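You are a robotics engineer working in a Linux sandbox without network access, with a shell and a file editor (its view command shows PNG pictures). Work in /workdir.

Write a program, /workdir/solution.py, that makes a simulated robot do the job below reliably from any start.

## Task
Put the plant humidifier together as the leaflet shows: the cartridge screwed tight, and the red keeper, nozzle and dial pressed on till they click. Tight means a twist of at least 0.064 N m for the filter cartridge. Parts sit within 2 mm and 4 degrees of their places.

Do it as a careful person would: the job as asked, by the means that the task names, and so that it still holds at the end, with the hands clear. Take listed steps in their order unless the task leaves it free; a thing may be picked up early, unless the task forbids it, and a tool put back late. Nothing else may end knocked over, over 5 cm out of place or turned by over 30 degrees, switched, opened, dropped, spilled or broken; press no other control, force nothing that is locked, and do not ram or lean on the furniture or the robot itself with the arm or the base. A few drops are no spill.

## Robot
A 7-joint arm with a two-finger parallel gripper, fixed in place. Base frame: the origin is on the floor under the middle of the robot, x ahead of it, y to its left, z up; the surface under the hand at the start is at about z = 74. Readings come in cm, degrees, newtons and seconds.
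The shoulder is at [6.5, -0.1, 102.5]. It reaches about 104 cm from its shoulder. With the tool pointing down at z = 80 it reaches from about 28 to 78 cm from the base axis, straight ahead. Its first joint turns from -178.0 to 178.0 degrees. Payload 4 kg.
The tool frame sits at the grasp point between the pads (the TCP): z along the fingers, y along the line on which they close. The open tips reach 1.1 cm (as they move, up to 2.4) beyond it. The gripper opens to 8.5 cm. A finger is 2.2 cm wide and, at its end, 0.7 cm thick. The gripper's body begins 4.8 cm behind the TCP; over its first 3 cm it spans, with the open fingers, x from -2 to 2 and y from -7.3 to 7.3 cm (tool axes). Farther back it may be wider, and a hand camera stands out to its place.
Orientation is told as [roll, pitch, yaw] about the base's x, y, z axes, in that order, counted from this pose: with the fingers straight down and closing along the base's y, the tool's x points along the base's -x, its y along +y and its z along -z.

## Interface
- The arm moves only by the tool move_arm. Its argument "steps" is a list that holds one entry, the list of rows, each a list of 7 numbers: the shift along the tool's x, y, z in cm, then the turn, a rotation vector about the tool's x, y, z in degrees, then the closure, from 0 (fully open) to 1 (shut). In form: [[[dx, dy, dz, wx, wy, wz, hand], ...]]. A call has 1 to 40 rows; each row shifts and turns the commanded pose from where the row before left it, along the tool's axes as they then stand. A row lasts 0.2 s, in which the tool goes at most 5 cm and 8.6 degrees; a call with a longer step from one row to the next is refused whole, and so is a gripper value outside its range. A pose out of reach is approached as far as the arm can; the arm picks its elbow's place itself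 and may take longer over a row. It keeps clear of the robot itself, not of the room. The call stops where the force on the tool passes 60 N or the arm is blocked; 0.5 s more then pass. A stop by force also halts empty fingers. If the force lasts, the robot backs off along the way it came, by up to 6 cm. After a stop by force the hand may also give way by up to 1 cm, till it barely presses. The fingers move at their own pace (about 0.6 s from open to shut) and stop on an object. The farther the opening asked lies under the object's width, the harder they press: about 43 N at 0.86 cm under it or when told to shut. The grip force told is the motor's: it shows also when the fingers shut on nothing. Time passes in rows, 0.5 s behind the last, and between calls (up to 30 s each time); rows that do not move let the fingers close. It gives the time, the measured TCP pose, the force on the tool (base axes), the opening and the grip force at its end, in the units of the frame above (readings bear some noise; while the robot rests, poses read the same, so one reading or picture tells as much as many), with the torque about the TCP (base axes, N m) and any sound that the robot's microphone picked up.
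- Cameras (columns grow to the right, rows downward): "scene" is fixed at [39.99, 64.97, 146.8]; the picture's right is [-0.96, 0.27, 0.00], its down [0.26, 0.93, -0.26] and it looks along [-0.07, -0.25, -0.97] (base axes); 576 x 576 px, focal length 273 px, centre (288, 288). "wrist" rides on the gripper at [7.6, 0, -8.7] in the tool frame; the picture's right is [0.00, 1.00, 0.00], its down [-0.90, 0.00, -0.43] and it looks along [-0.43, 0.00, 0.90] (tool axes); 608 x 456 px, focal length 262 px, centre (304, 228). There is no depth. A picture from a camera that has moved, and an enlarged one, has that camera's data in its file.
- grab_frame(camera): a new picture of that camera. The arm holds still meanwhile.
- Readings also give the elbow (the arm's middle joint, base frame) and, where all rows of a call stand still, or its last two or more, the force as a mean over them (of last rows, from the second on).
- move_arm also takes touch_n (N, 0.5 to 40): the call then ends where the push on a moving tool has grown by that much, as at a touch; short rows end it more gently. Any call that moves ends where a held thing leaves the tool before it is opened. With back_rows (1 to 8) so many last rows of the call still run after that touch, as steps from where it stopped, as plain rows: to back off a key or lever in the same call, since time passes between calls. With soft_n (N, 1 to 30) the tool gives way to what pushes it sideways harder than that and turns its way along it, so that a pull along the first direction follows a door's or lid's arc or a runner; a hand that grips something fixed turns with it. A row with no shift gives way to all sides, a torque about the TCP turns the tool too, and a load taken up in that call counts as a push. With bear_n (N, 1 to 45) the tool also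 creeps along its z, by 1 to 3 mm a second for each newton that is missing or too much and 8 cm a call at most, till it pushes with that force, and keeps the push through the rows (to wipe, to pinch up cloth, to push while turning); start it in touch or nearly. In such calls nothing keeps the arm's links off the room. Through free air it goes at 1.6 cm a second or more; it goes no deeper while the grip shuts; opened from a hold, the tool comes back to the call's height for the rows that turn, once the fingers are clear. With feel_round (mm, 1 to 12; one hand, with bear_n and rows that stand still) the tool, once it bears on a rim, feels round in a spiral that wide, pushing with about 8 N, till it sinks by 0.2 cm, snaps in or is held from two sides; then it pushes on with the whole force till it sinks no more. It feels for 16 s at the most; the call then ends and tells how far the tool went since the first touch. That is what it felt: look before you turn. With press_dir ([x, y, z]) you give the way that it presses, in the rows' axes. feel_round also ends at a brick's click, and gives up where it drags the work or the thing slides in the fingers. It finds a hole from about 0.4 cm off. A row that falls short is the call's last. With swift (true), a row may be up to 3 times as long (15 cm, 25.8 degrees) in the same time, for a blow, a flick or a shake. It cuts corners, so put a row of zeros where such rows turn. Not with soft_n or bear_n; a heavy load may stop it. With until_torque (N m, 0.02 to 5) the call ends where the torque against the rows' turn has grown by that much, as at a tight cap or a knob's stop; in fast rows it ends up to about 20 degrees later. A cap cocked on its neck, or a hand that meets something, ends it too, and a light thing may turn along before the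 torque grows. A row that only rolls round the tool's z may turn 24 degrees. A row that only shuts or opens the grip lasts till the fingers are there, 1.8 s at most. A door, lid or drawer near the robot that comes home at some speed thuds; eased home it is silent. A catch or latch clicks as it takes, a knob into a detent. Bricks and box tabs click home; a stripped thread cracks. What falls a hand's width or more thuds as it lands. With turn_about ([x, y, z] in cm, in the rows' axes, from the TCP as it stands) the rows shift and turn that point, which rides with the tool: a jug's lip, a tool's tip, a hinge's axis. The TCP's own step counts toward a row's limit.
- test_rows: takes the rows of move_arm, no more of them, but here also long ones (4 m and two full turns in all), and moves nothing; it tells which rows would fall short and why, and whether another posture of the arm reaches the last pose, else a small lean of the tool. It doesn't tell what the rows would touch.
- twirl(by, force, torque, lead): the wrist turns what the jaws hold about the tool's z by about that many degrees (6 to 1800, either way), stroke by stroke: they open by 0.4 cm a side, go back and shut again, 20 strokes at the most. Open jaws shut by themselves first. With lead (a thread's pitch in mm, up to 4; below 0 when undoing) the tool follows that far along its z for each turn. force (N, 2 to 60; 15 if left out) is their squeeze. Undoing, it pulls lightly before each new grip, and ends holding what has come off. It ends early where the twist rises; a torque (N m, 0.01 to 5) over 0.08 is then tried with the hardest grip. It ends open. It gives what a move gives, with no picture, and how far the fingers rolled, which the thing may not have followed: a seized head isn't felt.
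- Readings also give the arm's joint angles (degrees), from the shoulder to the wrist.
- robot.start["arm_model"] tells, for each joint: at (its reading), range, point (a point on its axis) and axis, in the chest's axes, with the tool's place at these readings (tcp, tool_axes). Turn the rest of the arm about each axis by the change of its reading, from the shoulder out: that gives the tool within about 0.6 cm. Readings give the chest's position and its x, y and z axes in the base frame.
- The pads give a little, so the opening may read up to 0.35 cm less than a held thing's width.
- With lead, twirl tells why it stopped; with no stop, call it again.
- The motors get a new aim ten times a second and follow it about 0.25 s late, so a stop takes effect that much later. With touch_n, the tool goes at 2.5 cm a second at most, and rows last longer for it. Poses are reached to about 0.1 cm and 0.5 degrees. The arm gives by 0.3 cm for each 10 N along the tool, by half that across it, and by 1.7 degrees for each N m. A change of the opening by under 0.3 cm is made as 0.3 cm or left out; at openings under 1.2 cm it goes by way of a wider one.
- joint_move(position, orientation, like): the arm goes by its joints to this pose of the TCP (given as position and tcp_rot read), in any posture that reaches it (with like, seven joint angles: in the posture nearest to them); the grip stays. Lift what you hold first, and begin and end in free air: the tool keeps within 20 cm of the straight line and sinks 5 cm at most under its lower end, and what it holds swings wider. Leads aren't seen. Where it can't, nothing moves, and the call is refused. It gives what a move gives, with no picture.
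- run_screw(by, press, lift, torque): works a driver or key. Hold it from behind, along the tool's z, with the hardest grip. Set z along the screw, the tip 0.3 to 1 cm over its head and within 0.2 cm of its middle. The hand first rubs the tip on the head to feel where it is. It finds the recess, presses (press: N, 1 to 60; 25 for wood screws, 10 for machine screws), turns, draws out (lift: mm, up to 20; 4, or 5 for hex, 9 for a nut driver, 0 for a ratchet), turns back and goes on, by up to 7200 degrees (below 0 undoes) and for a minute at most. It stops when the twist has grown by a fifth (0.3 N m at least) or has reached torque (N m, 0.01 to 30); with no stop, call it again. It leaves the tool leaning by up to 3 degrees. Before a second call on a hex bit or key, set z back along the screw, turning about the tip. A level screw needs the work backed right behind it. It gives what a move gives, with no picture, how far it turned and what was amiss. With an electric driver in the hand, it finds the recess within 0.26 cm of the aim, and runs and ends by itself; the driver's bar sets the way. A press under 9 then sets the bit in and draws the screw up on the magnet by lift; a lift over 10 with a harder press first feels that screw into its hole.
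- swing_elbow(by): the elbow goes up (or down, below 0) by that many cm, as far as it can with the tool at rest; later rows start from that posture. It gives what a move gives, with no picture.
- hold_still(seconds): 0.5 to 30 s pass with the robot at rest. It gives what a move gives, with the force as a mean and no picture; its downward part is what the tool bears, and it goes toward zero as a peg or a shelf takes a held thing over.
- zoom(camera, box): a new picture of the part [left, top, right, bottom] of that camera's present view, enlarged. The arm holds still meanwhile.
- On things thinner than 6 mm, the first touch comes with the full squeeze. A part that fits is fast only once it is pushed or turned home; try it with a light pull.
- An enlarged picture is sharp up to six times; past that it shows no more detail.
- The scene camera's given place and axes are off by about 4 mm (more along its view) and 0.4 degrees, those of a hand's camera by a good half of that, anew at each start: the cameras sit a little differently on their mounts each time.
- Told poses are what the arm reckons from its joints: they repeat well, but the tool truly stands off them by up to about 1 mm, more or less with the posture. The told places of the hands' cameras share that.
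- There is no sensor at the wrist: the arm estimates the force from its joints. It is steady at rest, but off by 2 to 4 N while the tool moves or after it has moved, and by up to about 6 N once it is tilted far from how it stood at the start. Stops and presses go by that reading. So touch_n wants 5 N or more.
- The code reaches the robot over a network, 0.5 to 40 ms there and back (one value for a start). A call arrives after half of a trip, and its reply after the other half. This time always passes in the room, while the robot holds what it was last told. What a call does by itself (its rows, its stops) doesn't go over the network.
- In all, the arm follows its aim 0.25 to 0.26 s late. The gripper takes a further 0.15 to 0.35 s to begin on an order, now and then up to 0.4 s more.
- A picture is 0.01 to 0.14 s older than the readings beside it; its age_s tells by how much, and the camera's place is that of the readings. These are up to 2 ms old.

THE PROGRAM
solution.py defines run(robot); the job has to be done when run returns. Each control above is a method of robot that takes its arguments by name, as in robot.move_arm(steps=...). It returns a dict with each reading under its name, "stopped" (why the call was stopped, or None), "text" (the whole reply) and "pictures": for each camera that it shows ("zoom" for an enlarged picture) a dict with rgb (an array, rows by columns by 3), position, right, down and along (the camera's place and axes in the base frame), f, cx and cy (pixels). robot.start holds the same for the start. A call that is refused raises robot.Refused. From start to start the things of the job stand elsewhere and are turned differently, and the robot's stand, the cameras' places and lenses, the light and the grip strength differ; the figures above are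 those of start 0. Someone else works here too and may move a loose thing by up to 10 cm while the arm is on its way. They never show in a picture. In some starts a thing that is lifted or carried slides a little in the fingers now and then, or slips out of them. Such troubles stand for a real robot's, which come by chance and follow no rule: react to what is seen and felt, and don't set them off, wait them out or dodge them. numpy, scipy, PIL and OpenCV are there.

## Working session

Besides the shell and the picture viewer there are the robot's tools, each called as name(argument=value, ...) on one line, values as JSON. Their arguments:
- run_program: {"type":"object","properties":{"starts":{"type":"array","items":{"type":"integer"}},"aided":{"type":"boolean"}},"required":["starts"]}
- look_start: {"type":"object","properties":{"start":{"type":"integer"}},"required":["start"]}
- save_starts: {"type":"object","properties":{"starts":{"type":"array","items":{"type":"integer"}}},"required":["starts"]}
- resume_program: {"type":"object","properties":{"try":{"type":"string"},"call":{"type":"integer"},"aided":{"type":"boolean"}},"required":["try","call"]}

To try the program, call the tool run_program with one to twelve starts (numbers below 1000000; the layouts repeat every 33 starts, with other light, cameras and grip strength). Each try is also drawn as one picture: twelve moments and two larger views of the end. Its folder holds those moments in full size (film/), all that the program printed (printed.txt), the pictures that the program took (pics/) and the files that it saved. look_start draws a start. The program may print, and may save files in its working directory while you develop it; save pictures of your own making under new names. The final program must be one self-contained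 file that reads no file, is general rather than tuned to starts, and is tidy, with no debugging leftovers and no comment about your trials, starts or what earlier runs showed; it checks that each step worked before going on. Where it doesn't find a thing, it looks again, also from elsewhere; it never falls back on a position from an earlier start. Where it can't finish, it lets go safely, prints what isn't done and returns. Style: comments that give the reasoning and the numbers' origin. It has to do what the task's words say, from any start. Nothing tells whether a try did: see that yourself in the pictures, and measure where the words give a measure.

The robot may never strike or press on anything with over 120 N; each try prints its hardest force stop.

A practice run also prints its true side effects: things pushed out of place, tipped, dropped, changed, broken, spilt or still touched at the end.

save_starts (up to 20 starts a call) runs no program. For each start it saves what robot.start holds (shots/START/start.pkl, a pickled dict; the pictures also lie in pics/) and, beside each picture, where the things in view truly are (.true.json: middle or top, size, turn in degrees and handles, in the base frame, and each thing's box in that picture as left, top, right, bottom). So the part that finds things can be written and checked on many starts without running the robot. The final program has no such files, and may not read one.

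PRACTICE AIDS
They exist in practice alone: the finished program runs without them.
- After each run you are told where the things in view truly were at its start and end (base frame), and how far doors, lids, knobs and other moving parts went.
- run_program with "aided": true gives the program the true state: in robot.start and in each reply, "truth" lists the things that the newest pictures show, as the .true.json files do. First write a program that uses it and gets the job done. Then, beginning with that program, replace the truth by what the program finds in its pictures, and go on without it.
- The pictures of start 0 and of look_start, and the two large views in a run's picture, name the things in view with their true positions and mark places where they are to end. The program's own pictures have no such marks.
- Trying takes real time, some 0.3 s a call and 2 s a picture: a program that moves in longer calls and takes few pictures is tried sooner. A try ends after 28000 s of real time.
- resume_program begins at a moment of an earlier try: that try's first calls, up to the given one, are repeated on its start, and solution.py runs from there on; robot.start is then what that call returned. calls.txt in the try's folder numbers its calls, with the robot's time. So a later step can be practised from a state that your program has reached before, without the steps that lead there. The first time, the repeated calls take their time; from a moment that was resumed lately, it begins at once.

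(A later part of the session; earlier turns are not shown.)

```bash
cd /workdir && cat src/30_vision.py src/40_finding.py
```

```text
# --------------------------------------------------------------------------
# Pictures, and fitting a part's edges to them
# --------------------------------------------------------------------------

def sample(image, pixels):
    """The image's values at pixel coordinates (a grid of them); 0 outside the image."""
    pixels = np.clip(pixels - 0.5, -9, 9999).astype(np.float32)
    return cv2.remap(image, pixels[..., 0], pixels[..., 1], cv2.INTER_LINEAR)


def hidden(points, eye, obstacles, depth=0.05):
    """Which points lie behind an obstacle, found by stepping along their rays."""
    steps = np.concatenate([np.arange(0.1, 2.0, 0.1), np.arange(2.0, 18.0, 0.3)])
    steps = steps[steps < norm(points - eye).min()]
    probes = points[:, None] + unit(eye - points)[:, None] * steps[:, None]
    blocked = np.zeros(len(points), bool)
    for distance in obstacles:
        blocked |= (distance(probes) < -depth).any(axis=1)
    return blocked


class View:
    """A camera's pose and lens, with its picture and the hand's balls as they stood then."""

    def __init__(self, picture, camera, hand=None):
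        self.rgb, self.f = picture.get("rgb"), picture["f"]
        self.centre = np.array([picture["cx"], picture["cy"]])
        self.size = 2 * self.centre if self.rgb is None else np.array(self.rgb.shape[1::-1])
        self.camera, self.eye, self.hand = camera, camera[0], hand
        self.smooth, self.edginess = lru_cache()(self.smooth), lru_cache()(self.edginess)

    def project(self, points):
        local = (points - self.eye) @ self.camera[1]
        return self.centre + self.f * local[..., :2] / np.maximum(local[..., 2:], 1e-3)

    def rays(self, pixels):
        flat = (np.asarray(pixels, float) - self.centre) / self.f
        return np.concatenate([flat, np.ones_like(flat[..., :1])], -1) @ self.camera[1].T

    def on_level(self, pixels, z):
        """Where the rays through the pixels meet the height z."""
        rays = self.rays(pixels)
        return self.eye + rays * (z - self.eye[2]) / np.minimum(rays[..., 2:], -1e-3)

    def scale(self, point):
        """Pixels per cm at that point."""
        return self.f / np.maximum((point - self.eye) @ self.camera[1][:, 2], 1.0)

    def framed(self, points, margin=4):
        pixels = self.project(points)
        return np.all((pixels > margin) & (pixels < self.size - margin), axis=-1)

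    def behind_hand(self, points):
        rays, centres, radii = unit(points - self.eye), self.hand[:, :3] - self.eye, self.hand[:, 3]
        along = rays @ centres.T
        hit = (norm(centres) ** 2 - along ** 2 < radii ** 2) & (along > 0)
        hit &= (along < norm(points - self.eye)[:, None]) & (norm(centres) > radii + 0.5)
        return hit.any(axis=1)

    def shows(self, points, obstacles):
        """Which of the points are in plain sight, and near enough to be made out."""
        seen = self.framed(points) & ~self.behind_hand(points) & (norm(points - self.eye) < 70.0)
        if seen.any():
            seen[seen] = ~hidden(points[seen], self.eye, obstacles)
        return seen

    def smooth(self, blur):
        return cv2.GaussianBlur(self.rgb.astype(np.float32), (0, 0), blur)

    def edginess(self, pitch):
        """The products xx, xy and yy of the relative change over so many pixels."""
        image = self.smooth(0.7 * pitch)
        gain = (pitch / 8 / (image.mean(axis=2) + 25))[..., None]
        gx, gy = cv2.Sobel(image, -1, 1, 0) * gain, cv2.Sobel(image, -1, 0, 1) * gain
        return np.dstack([(gx * gx).sum(2), (gx * gy).sum(2), (gy * gy).sum(2)])

    def on_edges(self, points, tangents, pitch):
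        """How well the points lie on edges that run their way; strong ones count as clear ones."""
        pixels = self.project(points)
        tx, ty = np.moveaxis(unit(self.project(points + 0.01 * tangents) - pixels), -1, 0)
        xx, xy, yy = np.moveaxis(sample(self.edginess(pitch), pixels), -1, 0)
        across = xx * ty * ty - 2 * xy * tx * ty + yy * tx * tx
        return (across ** 2 / (xx + yy + 1e-9) / (across + 0.04 ** 2)) ** 2

    @cached_property
    def grain(self):
        """The usual change from one pixel to the next where there is no edge."""
        return np.median(norm(np.diff(self.smooth(1.0)[::4], axis=1)))

    @cached_property
    def tones(self):
        """Each pixel's log red/green, log blue/green and log brightness.

        Light and colour cast only add a constant to these.
        """
        red, green, blue = np.moveaxis(np.log(self.smooth(1.0) + 8), -1, 0)
        return np.dstack([red - green, blue - green, (red + green + blue) / 3])

    @cached_property
    def past_hand(self):
        """The pixels that the hand leaves free."""
        width, height = self.size
        grid = np.stack(np.meshgrid(np.arange(2, width, 4), np.arange(2, height, 4)), -1)
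        covered = self.behind_hand(self.eye + 50 * self.rays(grid.reshape(-1, 2)))
        covered = cv2.dilate(covered.reshape(grid.shape[:2]).astype(np.uint8), np.ones((3, 3)))
        return cv2.resize(covered, (width, height), interpolation=cv2.INTER_NEAREST) == 0


class Outline:
    """The edges of a part that a view should show, and their matches in the picture."""

    def __init__(self, view, part, pose, obstacles):
        self.view = view
        points, tangents = part.edges(pose, view.eye)
        world = pose[0] + points @ pose[1].T
        seen = view.shows(world, [part.obstacle(pose), *obstacles])
        self.points, self.tangents = points[seen], tangents[seen]
        # The silhouette always shows; an edge between two faces does only in the right light.
        hull = cv2.convexHull(view.project(world).astype(np.float32))
        inside = [cv2.pointPolygonTest(hull, tuple(pixel), True) for pixel in self.pixels(pose)]
        self.outer = np.array(inside) < 0.02 * view.scale(pose[0])
        self.importance = np.where(self.outer, 3.0, 1.0)
        self.image = view.smooth(1.0)

    def pixels(self, pose):
        return self.view.project(pose[0] + self.points @ pose[1].T)

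    def normals(self, pose):
        ahead = self.view.project(pose[0] + (self.points + 0.01 * self.tangents) @ pose[1].T)
        return unit(ahead - self.pixels(pose))[:, ::-1] * [1, -1]

    def search(self, pose, ways, span):
        """The pose, shifted by up to span along two ways, that lies best on the picture's edges."""
        scale = self.view.scale(pose[0] + pose[1] @ self.points.mean(axis=0))
        pitch = max(2, round(span * scale / 22))
        steps = np.arange(-span, span + 1e-6, pitch / scale)
        shifts = np.stack(np.meshgrid(steps, steps), -1).reshape(-1, 2) @ ways
        some = slice(None, None, 1 + len(self.points) // 250)
        points = pose[0] + self.points[some] @ pose[1].T + shifts[:, None]
        score = self.view.on_edges(points, self.tangents[some] @ pose[1].T, pitch)
        return pose[0] + shifts[np.argmax(score @ self.importance[some])], pose[1]

    def match(self, pose, window):
        """For each point, find the edge across it within so many pixels."""
        offsets = np.arange(-window - 1.0, window + 1.1, 0.5)
        pixels, self.normal = self.pixels(pose), self.normals(pose)
        strips = sample(self.image, pixels[:, None] + offsets[:, None] * self.normal[:, None])
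        slope = norm(strips[:, 2:] - strips[:, :-2])
        left, mid, right = slope[:, :-2], slope[:, 1:-1], slope[:, 2:]
        offsets = offsets[2:-2]
        # A clear edge changes the brightness by 2 % a pixel, and stands out of the grain.
        clear = np.hypot(0.02 * np.sqrt(self.importance) * (strips.mean(axis=(1, 2)) + 25),
                         2.5 * self.view.grain)[:, None]
        strength = np.where((mid >= left) & (mid > right), mid ** 2 / (mid ** 2 + clear ** 2), 0.0)
        nearest = np.argmax(strength * np.exp(-(offsets / window) ** 2), axis=1)
        best = np.arange(len(pixels)), nearest
        bend = np.minimum((left - 2 * mid + right)[best], -1e-9)
        offset = offsets[nearest] + np.clip(0.25 * (left - right)[best] / bend, -0.5, 0.5)
        self.found, self.weight = pixels + offset[:, None] * self.normal, strength[best]

    def misses(self, pose):
        return np.sum((self.pixels(pose) - self.found) * self.normal, axis=1)

    def refine(self, pose, ways, pivot):
        """The pose, moved in the given ways (shift and turn), that lies on the picture's edges."""
        def moved(amounts):
            shift, spin = np.split(amounts @ ways, 2)
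            return pivot + shift + turn(spin) @ (pose[0] - pivot), turn(spin) @ pose[1]

        amounts, prior = np.zeros(len(ways)), np.eye(len(ways))
        for window in (7.0, 7.0, 6.0, 5.0, 4.0, 3.0, 3.0, 2.5):
            self.match(moved(amounts), window)
            miss = self.misses(moved(amounts))
            slope = np.column_stack([self.misses(moved(amounts + 0.01 * way)) - miss
                                     for way in prior]) / 0.01
            # Neighbouring points err together, so some ten of them count as one reading.
            weight = 0.1 * self.weight / (1 + (2.5 * miss / window) ** 2) ** 2
            amounts -= np.linalg.solve(slope.T @ (weight[:, None] * slope) + prior,
                                       slope.T @ (weight * miss) + amounts)
        return moved(amounts)

    def hits(self, pose):
        """For each point, how clear an edge lies on it, from 0 to 1.

        The picture is good to 1.5 pixels, and the outlines to 0.035 cm.
        """
        self.match(pose, 3.0)
        slack = np.maximum(1.5, 0.035 * self.view.scale(pose[0] + self.points @ pose[1].T))
        return self.weight * (np.abs(self.misses(pose)) < slack)


class Fit:
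    """The pose near a guess at which a part's edges match a view.

    shifts and turns are the ways in which it may move, each as long as the move to be
    expected. The first two shifts are searched over the span before refining. support
    is the share of its edges that the picture shows; evidence weighs different guesses.
    """

    def __init__(self, view, part, guess, shifts, turns=(), span=0.0, obstacles=()):
        self.pose, self.support, self.evidence = guess, 0.0, -np.inf
        outline = Outline(view, part, guess, obstacles)
        if span and len(outline.points) >= 20:
            self.pose = outline.search(guess, unit(np.array(shifts[:2])), span)
            outline = Outline(view, part, self.pose, obstacles)
        if len(outline.points) < 20:
            return
        ways = np.array([[*s, 0, 0, 0] for s in shifts] + [[0, 0, 0, *t] for t in turns], float)
        pivot = self.pose[0] + self.pose[1] @ outline.points.mean(axis=0)
        self.pose = outline.refine(self.pose, ways, pivot)
        hits = outline.hits(self.pose)
        self.support = float(np.average(hits, weights=outline.importance))
        # Each hit counts against what lies midway between chance and a right outline.
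        self.evidence = float((hits - np.where(outline.outer, 0.5, 0.25)) @ outline.importance)


def likeliest(fits):
    return max(fits, key=lambda fit: fit.evidence)


# --------------------------------------------------------------------------
# Finding things by their colours
# --------------------------------------------------------------------------

# The middle and spread of each colour's tones, less the table's, as the parts show them.
COLOURS = {"white": ((-0.06, 0.12, 0.15), (0.08, 0.075, 0.6)),
           "grey": ((-0.08, 0.16, -0.55), (0.12, 0.11, 0.4)),
           "black": ((-0.06, 0.14, -1.3), (0.22, 0.22, 0.75)),
           "yellow": ((0.07, -0.95, -0.3), (0.2, 0.55, 1.1)),
           "red": ((0.85, 0.03, -0.55), (0.5, 0.25, 1.1)),
           "teal": ((-0.95, 0.16, -0.5), (0.47, 0.2, 1.0)),
           "blue": ((-0.48, 0.35, -0.5), (0.27, 0.19, 1.1)),
           "orange": ((0.47, -0.55, -0.3), (0.24, 0.32, 1.0)),
           "table": ((0.0, 0.0, -0.1), (0.06, 0.075, 0.7))}


def alike(tones, tone):
    """Which tones are as near to one as those of an evenly lit surface are."""
    return norm((tones - tone) / [0.05, 0.05, 0.5]) < 1


def table_tone(view, parts, top):
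    """Of a wide view's four commonest tones, the one amid which most of the parts show."""
    rest, common = view.tones[view.past_hand][::16], []
    while len(rest) and len(common) < 4:
        patches = alike(rest, rest[::50, None])
        common.append(np.median(rest[patches[np.argmax(patches.sum(axis=1))]], axis=0))
        rest = rest[norm((rest - common[-1]) / COLOURS["table"][1]) > 1]
    return max(common, key=lambda tone: sum(bool(sightings(view, part, tone, top, "table"))
                                            for part in parts))


def retoned(view, tone):
    """The table's tone as this view shows it, if the table fills 4 % of it."""
    tones = view.tones[view.past_hand]
    for _ in range(3):
        near = alike(tones, tone)
        if near.mean() > 0.04:
            tone = np.median(tones[near], axis=0)
    return tone


def coloured(view, colour, tone):
    """An image that is 1 where the view shows the colour."""
    middle, spread = COLOURS[colour]
    return ((norm((view.tones - tone - middle) / spread) < 1) & view.past_hand).astype(np.float32)


def showing(view, part, pose, tone, obstacles):
    """The shares of a part's body at which the view shows its colour, and bare table."""
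    points = pose[0] + part.core @ pose[1].T
    seen, pixels = view.shows(points, obstacles), view.project(points[None])
    return [float(np.mean(seen * sample(coloured(view, colour, tone), pixels)))
            for colour in (part.colour, "table")]


def attitudes(part, step):
    """The ways a part may rest: its axes, and its middle's height over the surface."""
    ways = [(np.eye(3), part.height / 2)]
    if part.tumbled and part.rolls:
        ways.append((turn(180 * X), part.height / 2))
        ways += [(axes_along(level(a)), part.radius) for a in range(0, 360, step)]
    return ways


def sightings(view, part, tone, surface, amid):
    """Likely poses of a part on a surface, best first.

    They have its colour inside and not round them, and there some of the colour amid.
    """
    mask, backdrop = coloured(view, part.colour, tone), coloured(view, amid, tone)

    def likeness(feet, axes, halo):
        inside, around, behind = (
            sample(image, view.project(feet[:, None] + points @ axes.T)).mean(axis=1)
            for image, points in ((mask, part.core), (mask, halo), (backdrop, halo)))
        return np.where((inside > 0.55) & (behind > 0.15), inside - around, 0.0)

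    stride = max(1, int(min(part.radius, 2.0) * view.f / (view.eye[2] - surface) / 4))
    seeds = ndimage.maximum_filter(mask[::stride, ::stride], 5)    # its middle may be a hole
    pixels = np.argwhere(seeds)[:32000, ::-1] * stride + 0.5       # as many as remap takes
    rough = []
    for axes, height in attitudes(part, 15 if part.long else 45) if len(pixels) else []:
        middles = view.on_level(pixels, surface + height)
        score = likeness(part.centred(middles, axes)[0], axes, part.halo)
        rough += [(score[i], middles[i], axes) for i in np.flatnonzero(score > 0.25)]
    places = []
    for _, middle, axes in sorted(rough, key=lambda entry: -entry[0]):
        if all(norm(middle - other) > max(part.radius, part.height / 2) for other, _ in places):
            places.append((middle, axes))

    # Seen at a slant the part covers some of its halo; without that it is placed more sharply.
    steps = np.linspace(-1, 1, 21) * (0.5 + 0.15 * max(part.height, 2 * part.radius))
    shifts = np.array([[x, y, 0.0] for x in steps for y in steps])
    found = []
    for place in places[:12]:
        pose = part.centred(*place)
        rim = cv2.convexHull(view.project(placed(part.balls, pose)[:, :3]).astype(np.float32))
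        beyond = [-cv2.pointPolygonTest(rim, tuple(pixel), True) / view.scale(place[0])
                  for pixel in view.project(pose[0] + part.halo @ pose[1].T)]
        score = likeness(pose[0] + shifts, pose[1], part.halo[beyond >= np.percentile(beyond, 60)])
        found.append((score.max(), pose[0] + shifts[score >= score.max() - 0.02].mean(axis=0),
                      pose[1]))
    return [entry[1:] for entry in sorted(found, key=lambda entry: -entry[0]) if entry[0] > 0.55]


def box_heading(view, foot):
    """The base's axes from its control box's sides and printed ring; None if they do not show.

    The bowl is round, so a fit of the whole base would hardly feel a wrong heading.
    """
    ring = circle(1.57, BOX_TOP, 40)
    sides = [np.linspace([6.2, y, 2.4], [10.5, y, 2.4], 14) for y in (-2.6, 2.6)]
    options = np.array([turn(Z * a) for a in np.arange(0.0, 360.0, 0.75)])
    points, tangents = (np.vstack(pieces) @ options.transpose(0, 2, 1) for pieces in
                        ([SPINDLE + ring, *sides], [unit(np.cross(Z, ring)), *[X] * 28]))
    free = sample(view.past_hand.astype(np.float32), view.project(foot + points))
    score = np.sum(free * view.on_edges(foot + points, tangents, 3), axis=1)
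    return options[np.argmax(score)] if score.max() > 17 else None    # a quarter of the points


class Ground:
    """A map of the table: where it is bare, and what else stands on it."""

    CELL, REACH = 0.5, 120.0

    def __init__(self, views, tone, parts, top):
        self.top = top
        steps = np.arange(-self.REACH, self.REACH, self.CELL)
        cells = np.stack([*np.meshgrid(steps, steps), np.full((len(steps),) * 2, top)], -1)
        bare, pale, dark = np.zeros((3, len(steps), len(steps)), bool)
        for view in views:
            free, tone = view.past_hand.astype(np.uint8), retoned(view, tone)
            for part in parts:    # with 1.5 to spare for their shadows and the light they throw
                balls = placed(part.balls, part.pose)[:, :3]
                hull = cv2.convexHull(view.project(balls).astype(np.int32))
                cv2.fillConvexPoly(free, hull, 0)
                cv2.polylines(free, [hull], True, 0, int(4.0 * view.scale(part.middle)))
            pixels = view.project(cells)
            seen = sample(free.astype(np.float32), pixels) > 0.99
            table = sample(coloured(view, "table", tone), pixels) > 0.5
            red, blue, light = np.moveaxis(sample(view.tones, pixels) - tone, -1, 0)
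            other = seen & ~table & (red - blue < 0.1)    # floor and wood are warmer than the table
            bare |= seen & table
            pale |= other & (light > -0.35)
            dark |= other
        patches, _ = ndimage.label(ndimage.binary_opening(bare, iterations=2))
        largest = patches == 1 + np.argmax(np.bincount(patches.ravel(), minlength=2)[1:])
        for part in parts:
            largest |= norm((cells - part.middle)[..., :2]) < part.radius + 0.5
        table = np.zeros(bare.shape, np.uint8)
        cv2.fillConvexPoly(table, cv2.convexHull(np.argwhere(largest)[:, ::-1]), 1)
        # Dark things beyond the table's edge are on the floor; pale ones may be a leaflet.
        taken = ndimage.binary_opening(~bare & (pale | dark & (table > 0)), iterations=1)
        taken = ndimage.binary_fill_holes(taken)
        self.to_clutter = self.CELL * distance_to(taken)
        self.to_edge = self.CELL * distance_to(table == 0)

    def lookup(self, field, points):
        cell = np.clip(np.rint((points[..., :2] + self.REACH) / self.CELL), 0, len(field) - 1)
        return field[cell[..., 1].astype(int), cell[..., 0].astype(int)]

    def inland(self, points):
        """How far the points are from the table's edge; below 0 beyond it."""
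        return self.lookup(self.to_edge, points)

    def room(self, points):
        """How far the bare table reaches round the points."""
        return np.minimum(self.inland(points), self.lookup(self.to_clutter, points))

    def distance(self, points):
        """The clutter as an obstacle.

        Pictures give no heights, so each patch is taken for the worst there is: a 5 cm
        wall, and behind it a leaflet that leans back by 33 degrees and is 27 cm high.
        """
        aside, height = self.lookup(self.to_clutter, points), points[..., 2] - self.top
        lean = np.radians(33)
        return np.maximum.reduce([aside, (height - 5) * np.sin(lean) + aside * np.cos(lean),
                                  height - 27])
```

```bash
cd /workdir && cat src/50_arm.py src/70_scout.py
```

```text
# --------------------------------------------------------------------------
# The robot
# --------------------------------------------------------------------------

TOUCH = 7.0    # N; a touch that is sought. The reading is off by up to 4 while the arm moves.
BUMP = 11.0    # N; a touch that should not be


class Arm:
    """The robot's controls in terms of poses, with its latest readings."""

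    def __init__(self, robot):
        self.robot = robot
        self.mount = (CAMERA_AT, CAMERA_AXES)    # the wrist camera in the tool frame
        self.lens = {k: robot.start["pictures"]["wrist"][k] for k in ("f", "cx", "cy")}
        self.clicked = False
        self.note(robot.start)
        self.asked, self.unloaded = self.width, self.force

    def note(self, reply):
        self.reply, self.width = reply, reply["grip_width"]
        self.force = np.array(reply["ft_force"])
        axes = Rotation.from_euler("xyz", reply["tcp_rot"], degrees=True).as_matrix() @ ROT_ZERO
        self.pose = np.array(reply["position"]), axes
        self.clicked |= bool(re.search(r"heard:.*(snap|click)", reply["text"]))
        log_reply(reply)  #DEV

    def call(self, control, **arguments):
        """Run a control; gives the reason if it was stopped."""
        log_call(control, arguments)  #DEV
        try:
            self.note(getattr(self.robot, control)(**arguments))
        except self.robot.Refused as refusal:
            raise Trouble(f"{control} was refused: {refusal}") from refusal
        return self.reply["stopped"]

    def follow(self, poses, **options):
        """Move through the poses, one row each unless that is too long, and let the arm settle."""
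        legs = zip([self.pose, *poses], poses)
        poses = [pose for a, b in legs for pose in poses_along(a, b, 4.5, 8.0)]    # limits: 5, 8.6
        closure = float(np.clip(1.0 - self.asked / WIDEST, 0.0, 1.0))
        rows = [[*map(float, relative(a, b)[0]), *map(float, turn_between(a[1], b[1])), closure]
                for a, b in zip([self.pose, *poses], poses)]
        stopped = None
        while rows and not stopped:
            stopped, rows = self.call("move_arm", steps=[rows[:40]], **options), rows[40:]
        self.call("hold_still", seconds=0.7)    # it creeps for about half a second
        return stopped

    def shift(self, by, step=1.0, **options):
        """Move straight, by so much a row."""
        end = self.pose[0] + by, self.pose[1]
        return self.follow(poses_along(self.pose, end, step, 1.0), **options)

    def trim(self, goal, within, lever=np.zeros(3)):
        """Steer onto a pose close by, judged at a point of the tool; joints stick by 0.1 cm."""
        for gain in (1.0, 1.0, 0.7, 0.7, 0.5):
            point, axes = self.pose[0] + self.pose[1] @ lever, self.pose[1]
            miss, twist = goal[0] + goal[1] @ lever - point, turn_between(axes, goal[1])
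            if norm(miss * [1, 1, 0.5]) < within and norm(twist * [1, 1, 0.3]) < 0.5:
                break
            axes = axes @ turn(gain * twist * (norm(twist) > 0.3))
            aim = point + gain * miss - axes @ lever, axes
            if self.follow(poses_along(self.pose, aim, 0.8, 3.0), touch_n=BUMP):
                break

    def tare(self):
        """Take the present force reading for none: it depends on the posture."""
        self.unloaded = self.force

    @property
    def load(self):
        """How hard the tool presses down."""
        return (self.force - self.unloaded)[2]

    def bear(self, load):
        """Move as far as the arm's springiness needs for it to press straight down that hard.

        The tool yields a little every way, and more about the shoulder and the elbow.
        """
        more = self.force - self.unloaded - load * Z
        levers = self.pose[0] - SHOULDER, self.pose[0] - self.reply["elbow"]
        self.shift(0.03 * more + 1e-5 * sum(np.cross(np.cross(r, more), r) for r in levers), 0.15)

    def unwind(self):
        """Roll the last joint back from its stop, the hand being in free air."""
        roll = self.reply["joint angles"][6] - np.clip(self.reply["joint angles"][6], -90, 90)
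        if roll:
            self.follow([(self.pose[0], self.pose[1] @ turn(Z * roll))])

    def jaws(self, opening):
        opening = float(np.clip(opening, 0.0, WIDEST))
        if abs(opening - self.asked) > 0.05:
            self.asked = opening
            self.follow([self.pose])

    def raise_elbow(self):
        """The elbow wanders sideways in long moves; the plans count on its being on top."""
        if abs(self.reply["joint angles"][2]) > 20.0:
            self.call("swing_elbow", by=30.0)
            self.call("hold_still", seconds=0.7)

    def straighten(self):
        """Joints 1 and 3 also wind against each other, which only a move by the joints undoes."""
        joints = posture(*self.pose, 1.0)
        if joints is not None and abs(self.reply["joint angles"][2]) > 20.0:
            with suppress(Trouble):
                self.call("joint_move", position=self.reply["position"],
                          orientation=self.reply["tcp_rot"], like=joints.tolist())
                self.call("hold_still", seconds=0.7)
                say('  straightened', self.reply['joint angles'])  #DEV

    def view(self, picture, pose=None):
        pose = pose or self.pose
        return View(picture, compose(pose, self.mount), placed(hand_balls(self.width), pose))

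    def snap(self):
        """The wrist camera's whole picture."""
        reply = self.robot.grab_frame(camera="wrist")
        note_truth(reply)  #DEV
        return self.view(reply["pictures"]["wrist"])

    def close_up(self, points, margin):
        """An enlarged wrist picture that shows the points with a margin in cm round them."""
        lens = self.view(self.lens)
        points = np.atleast_2d(points)[:, :3]
        pixels, size = lens.project(points), lens.size
        need = np.ptp(pixels, axis=0) / 2 + margin * lens.scale(points.mean(axis=0))
        # Sharp up to six times; over 55 pixels a cm would show only the parts' flutes.
        least = max(1 / 6, lens.scale(points.mean(axis=0)) / 55.0)
        half = size / 2 * min(1.0, max((2 * need / size).max(), least))
        middle = np.clip((pixels.min(axis=0) + pixels.max(axis=0)) / 2, half, size - half)
        box = [int(round(v)) for v in (*(middle - half), *(middle + half))]
        reply = self.robot.zoom(camera="wrist", box=box)
        note_truth(reply)  #DEV
        return self.view(reply["pictures"]["zoom"])


# --------------------------------------------------------------------------
# Finding and measuring the parts
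# --------------------------------------------------------------------------

SURE = 0.45     # the support that tells a part from others of its colour
STILL = 0.3     # less will do where it is known to be that part
STAND = 90.0    # farther round than this, the elbow comes near the robot's stand


def station(direction, radius, heading=0.0):
    """A pose from which the camera, 40 over the table, sees it to 45 cm on either side."""
    direction = np.clip(direction, -STAND, STAND)
    axes = hand_axes(direction + heading, 30.0)
    return SHOULDER * [1, 1, 0] + radius * level(direction) + 114.0 * Z - axes @ CAMERA_AT, axes


def bell(points, centre, width):
    """Weights that add up to 1 and fall off with the level distance from a centre."""
    weights = np.exp(-(norm((points - centre)[:, :2]) / width) ** 2) + 1e-9
    return weights / weights.sum()


class Scout:
    """Moves the hand about the bench and keeps track of the parts."""

    def __init__(self, robot):
        self.arm, self.bench = Arm(robot), Bench()
        self.kit, self.base = self.bench.kit, self.bench.base
        self.held = self.grip = self.tone = None
        self.calibrated = False
        scene = robot.start["pictures"]["scene"]    # the search begins where this camera aims
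        self.aim = np.array(scene["position"]) + 75.0 * np.array(scene["along"])

    def balls(self):
        """The hand and what it holds, in the tool frame."""
        hand = hand_balls(self.arm.width)
        return np.vstack([hand, placed(self.held.balls, self.grip)]) if self.held else hand

    def screens(self, part):
        """What may hide a part from the camera."""
        screens = self.bench.parts(part)
        if self.held not in (None, part):
            screens.append(self.held.obstacle(compose(self.arm.pose, self.grip)))
        return screens

    def check_hold(self):
        """The jaws are told to close well beyond the part, and get there if it is gone."""
        part = self.held
        if part and self.arm.width < self.arm.asked + 0.2:
            self.held = None
            self.bench.lose(part, self.arm.pose[0])
            raise Trouble(f"the {part.name} slipped out of the fingers")

    def glance(self):
        """Make sure that nothing in view has been moved: the plans count on the parts' places."""
        view = self.arm.snap()
        keep(view, 'glance')  #DEV
        for part in self.kit.values():
            # Seen from the side, a white wall mirrors the table's colour.
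            if not part.pose or angle_between(view.eye - part.middle, Z) > 55.0:
                continue
            if showing(view, part, part.pose, self.tone, self.screens(part))[1] > 0.2:
                say('  glance', part.name)  #DEV
                mover = self.base if part.seated else part
                if not self.remeasure(mover, 0.6):
                    raise Trouble(f"the {mover.name} has been moved")

    def go(self, goal):
        """Take the hand to a pose: quickly up and across, then a glance, and gently down."""
        arm = self.arm
        unseen = max((part.height + part.seated * part.rise for part in self.kit.values()
                      if part.pose is None and part is not self.held), default=0.0)
        step = 2.0 if self.held else 3.5
        up, across, down = self.bench.route(arm.pose, goal, self.balls(), step, unseen)
        stopped = arm.follow([*up, *across])
        self.check_hold()
        say('  across', len(across), np.array(arm.reply['joint angles']).round(), 'off', (arm.reply['joint angles'] - posture(*across[-1], 2)).round()) if np.abs(arm.reply['joint angles'] - posture(*across[-1], 2)).max() > 12 else 0  #DEV
        arm.raise_elbow()
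        if not stopped and arm.pose[0][2] > goal[0][2] + 5.0:
            self.glance()
        if not stopped and norm(across[-1][0] - goal[0]) > 0.1:
            stopped = arm.follow(down, touch_n=BUMP)
            self.check_hold()
        if stopped or norm(arm.pose[0] - goal[0]) > 1.0:
            say('  go', stopped, arm.pose[0] - goal[0], arm.reply['joint angles'])  #DEV
            self.bench.stir(0.3)
            raise Trouble("the arm was stopped on its way")

    def best_fit(self, view, part, guesses, span, screens, turning):
        """The likeliest fit of a resting part near any of the guesses, and that guess."""
        # Until the camera's place is known, everything may seem 0.5 higher or lower.
        shifts, turns = [X, Y] if self.calibrated else [X, Y, 0.5 * Z], [5 * Z] if turning else []

        def fitted(poses, span):
            return [Fit(view, part, pose, shifts, turns, span, screens) for pose in poses]

        fits = fitted(guesses, span)
        fits[0].evidence += 0.1 * abs(fits[0].evidence)    # upright, unless the picture says no
        fit = likeliest(fits)
        (foot, axes), guess = fit.pose, guesses[fits.index(fit)]
        if part.pose and fit.support < 0.75:    # close circles may have been taken for each other
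            starts = [(foot + 0.18 * level(angle), axes) for angle in range(0, 360, 60)]
            fit = likeliest([fit, *fitted(starts, 0.0)])
        return fit, guess

    def measure(self, part, guess, span, needed, around=None, anyhow=False):
        """The part's pose near a guess, from a close-up of it or of the points around.

        With anyhow, every way in which it may rest is tried. Gives None if the picture
        does not show that part there.
        """
        is_base = part is self.base
        whole_base = is_base and around is None
        if around is None:    # the control box reaches 11 from the base's axis
            around = guess[0] + circle(10.5, 2.0, 12) if is_base else placed(part.balls, guess)
        view = self.arm.close_up(around, span + 0.8)
        with self.bench.supposing():
            self.bench.place(part, guess)
            screens = self.screens(part)
            bottom, middle, lying = part.bottom, part.middle, part.lying
        guesses = [guess]
        if anyhow and not is_base:
            guesses = [part.centred(bottom + up * Z, axes) for axes, up in attitudes(part, 10)]
        if part.long and lying:    # its ends are far off with a small turn
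            guesses += [part.centred(middle, turn(Z * (end + angle)) @ guess[1])
                        for end in (0, 180)[:1 + anyhow] for angle in range(-8, 9, 2)]
        fit, guess = self.best_fit(view, part, guesses, span, screens, lying or anyhow or is_base)
        if whole_base:
            axes = box_heading(view, fit.pose[0])
            if axes is not None:
                turned, _ = self.best_fit(view, part, [(fit.pose[0], axes)], 0.0, screens, True)
                say('  box', turn_between(fit.pose[1], turned.pose[1])[2], fit.evidence, turned.evidence) if abs(turn_between(fit.pose[1], turned.pose[1])[2]) > 1 else 0  #DEV
                fit = turned if anyhow else likeliest([turned, fit])
            elif anyhow:
                say('  no box')  #DEV
                return None
        pose = raised(fit.pose, guess[0][2] - fit.pose[0][2])
        own, bare = showing(view, part, pose, self.tone, screens)
        fitting = bare <= 0.5 * own + 0.05
        if part.pose or is_base:    # in the shade, white may look like the table
            fitting |= fit.support > 0.55
        else:
            fitting &= own > 0.3
        log_fit('measure', view, part, guess, fit, (own, bare), needed if fitting else 9, span=span, anyhow=anyhow, calibrated=self.calibrated)  #DEV
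        return pose if fit.support > needed and fitting else None

    def remeasure(self, part, span, needed=STILL, anyhow=False):
        """Measure a part where it should be, and count it as lost if it is not there."""
        pose = self.measure(part, part.pose, span, needed, anyhow=anyhow)
        if pose is None:
            self.bench.lose(part)
        self.bench.place(part, pose)
        return pose is not None

    def guesses(self, view, part):
        """Poses at which the view shows something like the part, those near its last first."""
        bench = self.bench
        if part is self.base:    # under the tank or the lid, it is found by them
            shown = next((p for p in (self.kit["lid"], self.kit["tank"]) if p.seated), part)
            found = [raised(pose, -shown.rise) for pose in
                     sightings(view, shown, self.tone, bench.top + shown.rise, "table")]
        else:
            found = [pose for surface in bench.surfaces()[:1 + part.tumbled]
                     for pose in sightings(view, part, self.tone, *surface)]
        if part.last_seen is not None:
            found.sort(key=lambda pose: norm(pose[0] - part.last_seen))
        return [pose for pose in found if bench.rests(part, pose)]

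    def review(self, view, checked, needed):
        """Check on the loose parts that a view shows, and look in it for the lost ones."""
        loose = [part for part in self.kit.values() if not part.seated]
        for part in loose:
            if part.pose is not None and part not in checked:
                others = [p.obstacle() for p in loose if p is not part and p.pose is not None]
                in_sight = view.shows(placed(part.balls, part.pose)[:, :3], others).mean() > 0.8
                if in_sight or showing(view, part, part.pose, self.tone, others)[1] > 0.2:
                    self.remeasure(part, 1.0, SURE if in_sight and part is not self.base else STILL)
                    checked.add(part)
        for part in loose:
            for guess in self.guesses(view, part) if part.pose is None else []:
                self.bench.place(part, self.measure(part, guess, 1.6, needed,
                                                    anyhow=part.tumbled or part is self.base))
                if part.pose is not None:
                    checked.add(part)
                    break

    def interests(self, wanted):
        """The points that a survey should see, and how much each of them matters."""
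        centre = np.mean([p.middle for p in self.kit.values() if p.pose] or [self.aim], axis=0)
        spots = self.bench.fan(centre, np.arange(30.0, 90.0, 6.0), np.arange(-78.0, 79.0, 6.0))
        spots = spots[self.bench.on_table(spots)]
        anywhere = bell(spots, centre, 30.0)
        groups = [] if self.bench.ground else [(spots + Z, anywhere)]
        for part in self.kit.values():
            if part.pose is None:
                nearby = 0.0 if part.last_seen is None else 2 * bell(spots, part.last_seen, 12.0)
                groups.append((spots + part.height * Z, anywhere + nearby))
            elif part is wanted or not part.seated:
                marks = part.halo[::7]
                if part is self.base:    # only the control box tells its heading
                    marks = np.vstack([marks, SPINDLE + circle(2.0, BOX_TOP + 0.1, 12)])
                worth = 1.0 if part in (wanted, self.base) else 0.15
                groups.append((part.pose[0] + marks @ part.pose[1].T,
                               np.full(len(marks), worth / len(marks))))
        return map(np.concatenate, zip(*groups))

    def outlook(self, wanted, views):
        """The station that shows most of what matters, past the fingers and the tall parts."""
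        (points, worth), obstacles = self.interests(wanted), self.bench.parts()
        for view in views:
            worth[view.shows(points, obstacles)] *= 0.2
        focus = outward(np.average(points, axis=0, weights=worth))
        options = []
        for aside, radius, heading in product((0, 15, -15, 30, -30), (42, 52, 62),
                                              range(-90, 91, 45)):
            pose = station(focus + aside, radius, heading)
            joints = posture(*pose)
            if joints is not None and abs(joints[0]) < STAND + 1.0:
                shown = self.arm.view(self.arm.lens, pose).shows(points, obstacles)
                options.append((0.2 * (strain(joints) + self.bench.whim()) + abs(aside) / 500
                                - worth @ shown / worth.sum(), pose))
        return cheapest(options)[1]

    def survey(self, wanted):
        """Look over the bench, from more places as long as a part is missing."""
        views, checked = [], set()
        while len(views) < 12:
            self.go(self.outlook(wanted, views))
            self.arm.straighten()
            view = self.arm.snap()
            if self.bench.ground or self.base.pose:
                self.tone = retoned(view, self.tone)
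            else:
                self.tone = table_tone(view, self.kit.values(), self.bench.top)
            keep(view, 'survey', tone=self.tone)  #DEV
            say('  station', outward(view.eye), norm((view.eye - SHOULDER)[:2]), wrap(heading_and_tilt(self.arm.pose[1])[0] - outward(view.eye)), 'missing', [p.name for p in self.kit.values() if not p.pose])  #DEV
            # A stranger of like shape comes near SURE, so the first views ask for more.
            self.review(view, checked, SURE + max(0.0, 0.12 - 0.03 * len(views)))
            views.append(view)
            missing = [part for part in self.kit.values() if part.pose is None]
            up_to_date = self.base in checked and (wanted in checked or wanted.seated)
            if not missing and (len(views) >= 3 or self.bench.ground and up_to_date):
                break
            for part in missing if len(views) >= 5 else []:
                part.tumbled = True
        for part in missing:
            if part in (self.base, wanted) or not self.bench.ground:
                raise Trouble(f"the {part.name} is nowhere to be seen")
        if not self.bench.ground:
            self.bench.ground = Ground(views, self.tone, self.kit.values(), self.bench.top)

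    def examine(self, part):
        """See how a part lies: only a look at one of its ends tells which is which."""
        side = part.axis if part.lying else level(outward(part.middle) + 90.0)
        for way, slant in product((side, -side), (35.0, 20.0)):
            pose = self.bench.viewpoint(part, part.height / 2, 14.0 + part.height, way, slant)
            if pose:
                self.go(pose)
                break
        if not self.remeasure(part, 1.0, SURE, anyhow=True):
            raise Trouble(f"the {part.name} is not where it seemed to be")
        part.tumbled = False

    def calibrate(self):
        """Find how the camera sits on the hand, from where it sees the base from four places."""
        base, centre = self.base, self.base.point(LEDGE * Z)
        left = level(outward(centre) + 90.0)
        # The unknowns, each by the size to be expected: the base's place, and the camera's
        # shift (which is mostly along its view) and turn.
        sizes = np.array([5.0, 5.0, 0.15, 0.2, 0.2, 0.5, 0.25, 0.25, 0.25])
        slopes, seen = [], []
        for place in ((32.0,), (17.0,), (20.0, left, 20.0, 90.0), (20.0, -left, 20.0, -90.0)):
            pose = self.bench.viewpoint(base, LEDGE, *place)
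            if pose is None:
                continue
            self.go(pose)
            view = self.arm.close_up(placed(base.balls, base.pose), 1.7)
            ray, axes = unit(centre - view.eye), view.camera[1]
            fit = likeliest(Fit(view, base, (base.pose[0] + depth * ray, base.pose[1]),
                                np.eye(3), [3 * Z], 0.8, self.screens(base))
                            for depth in (-0.6, -0.3, 0.0, 0.3, 0.6))
            log_fit('cal', view, base, base.pose, fit, None, SURE)  #DEV
            if fit.support < SURE:
                self.bench.lose(base)
                raise Trouble("the base is not where it was")
            at = fit.pose[0] + LEDGE * Z
            by_turning = np.cross(np.radians(axes.T), at - view.eye).T
            slopes.append(np.hstack([np.eye(3), -axes, -by_turning]))
            seen.append(at - centre)
        if len(seen) < 2:
            raise Trouble("the camera cannot get a good look at the base")
        error = 0.06    # of one fit
        slopes, seen = np.vstack(slopes) * sizes / error, np.concatenate(seen) / error
        amounts = np.linalg.solve(slopes.T @ slopes + np.eye(9), slopes.T @ seen)
        say('mount', amounts * sizes, 'resid', np.abs(slopes @ amounts - seen).max() * .06)  #DEV
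        if np.abs(slopes @ amounts - seen).max() > 5.0:
            raise Trouble("the views of the base do not agree")
        shift, camera_shift, camera_turn = np.split(amounts * sizes, 3)
        self.arm.mount = compose(self.arm.mount, (camera_shift, turn(camera_turn)))
        self.bench.top += shift[2]
        for part in self.kit.values():
            part.pose = part.pose and raised(part.pose, shift[2])
        base.pose = base.pose[0] + shift * [1, 1, 0], fit.pose[1]
        self.calibrated = True

    def measure_grip(self):
        """See how the part sits in the fingers: it may have slid down, or swung."""
        part, hand = self.held, self.arm.pose
        guess, across = compose(hand, self.grip), hand[1][:, 1]
        ahead, pinch = np.cross(across, Z), relative(guess, hand)[0]
        view, screens = self.arm.close_up(placed(part.balls, guess), 1.6), self.screens(part)

        def fitted(slide, swing):
            axes = turn(swing * across) @ guess[1]
            shifts, turns = [0.12 * ahead, 0.1 * across, 0.12 * Z], [2 * across, 0.7 * ahead]
            return Fit(view, part, (hand[0] - axes @ pinch - slide * Z, axes), shifts, turns,
                       0.35, screens)

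        def merit(fit):
            # One picture hardly tells a slide from a shift ahead, but only a slide is likely.
            shift = fit.pose[0] + fit.pose[1] @ pinch - hand[0]
            swing = angle_between(fit.pose[1][:, 2], guess[1][:, 2])
            doubt = 3.0 * (shift @ ahead) ** 2 + min(0.06, 0.2 * abs(shift[2]) + swing / 70)
            return fit.support - doubt

        slides = np.arange(0.0, 3.7 if part.long else 1.6, 0.3)    # till it would leave the pads
        fit = max((fitted(slide, 0.0) for slide in slides), key=merit)
        # A swing shows plainly on a large part; on a small one, trying many would make one up.
        if merit(fit) < (0.65 if max(part.height, part.radius) > 5.0 else SURE):
            swings = product((0.0, 0.5, 1.0), (-12.0, -8.0, -4.0, 4.0, 8.0, 12.0))
            fit = max([fit, *(fitted(*way) for way in swings)], key=merit)
        log_fit('grip', view, part, guess, fit, None, STILL, hand)  #DEV
        if fit.support < STILL:
            raise Trouble(f"the {part.name} does not sit in the fingers as it should")
        self.grip = relative(hand, fit.pose)
```

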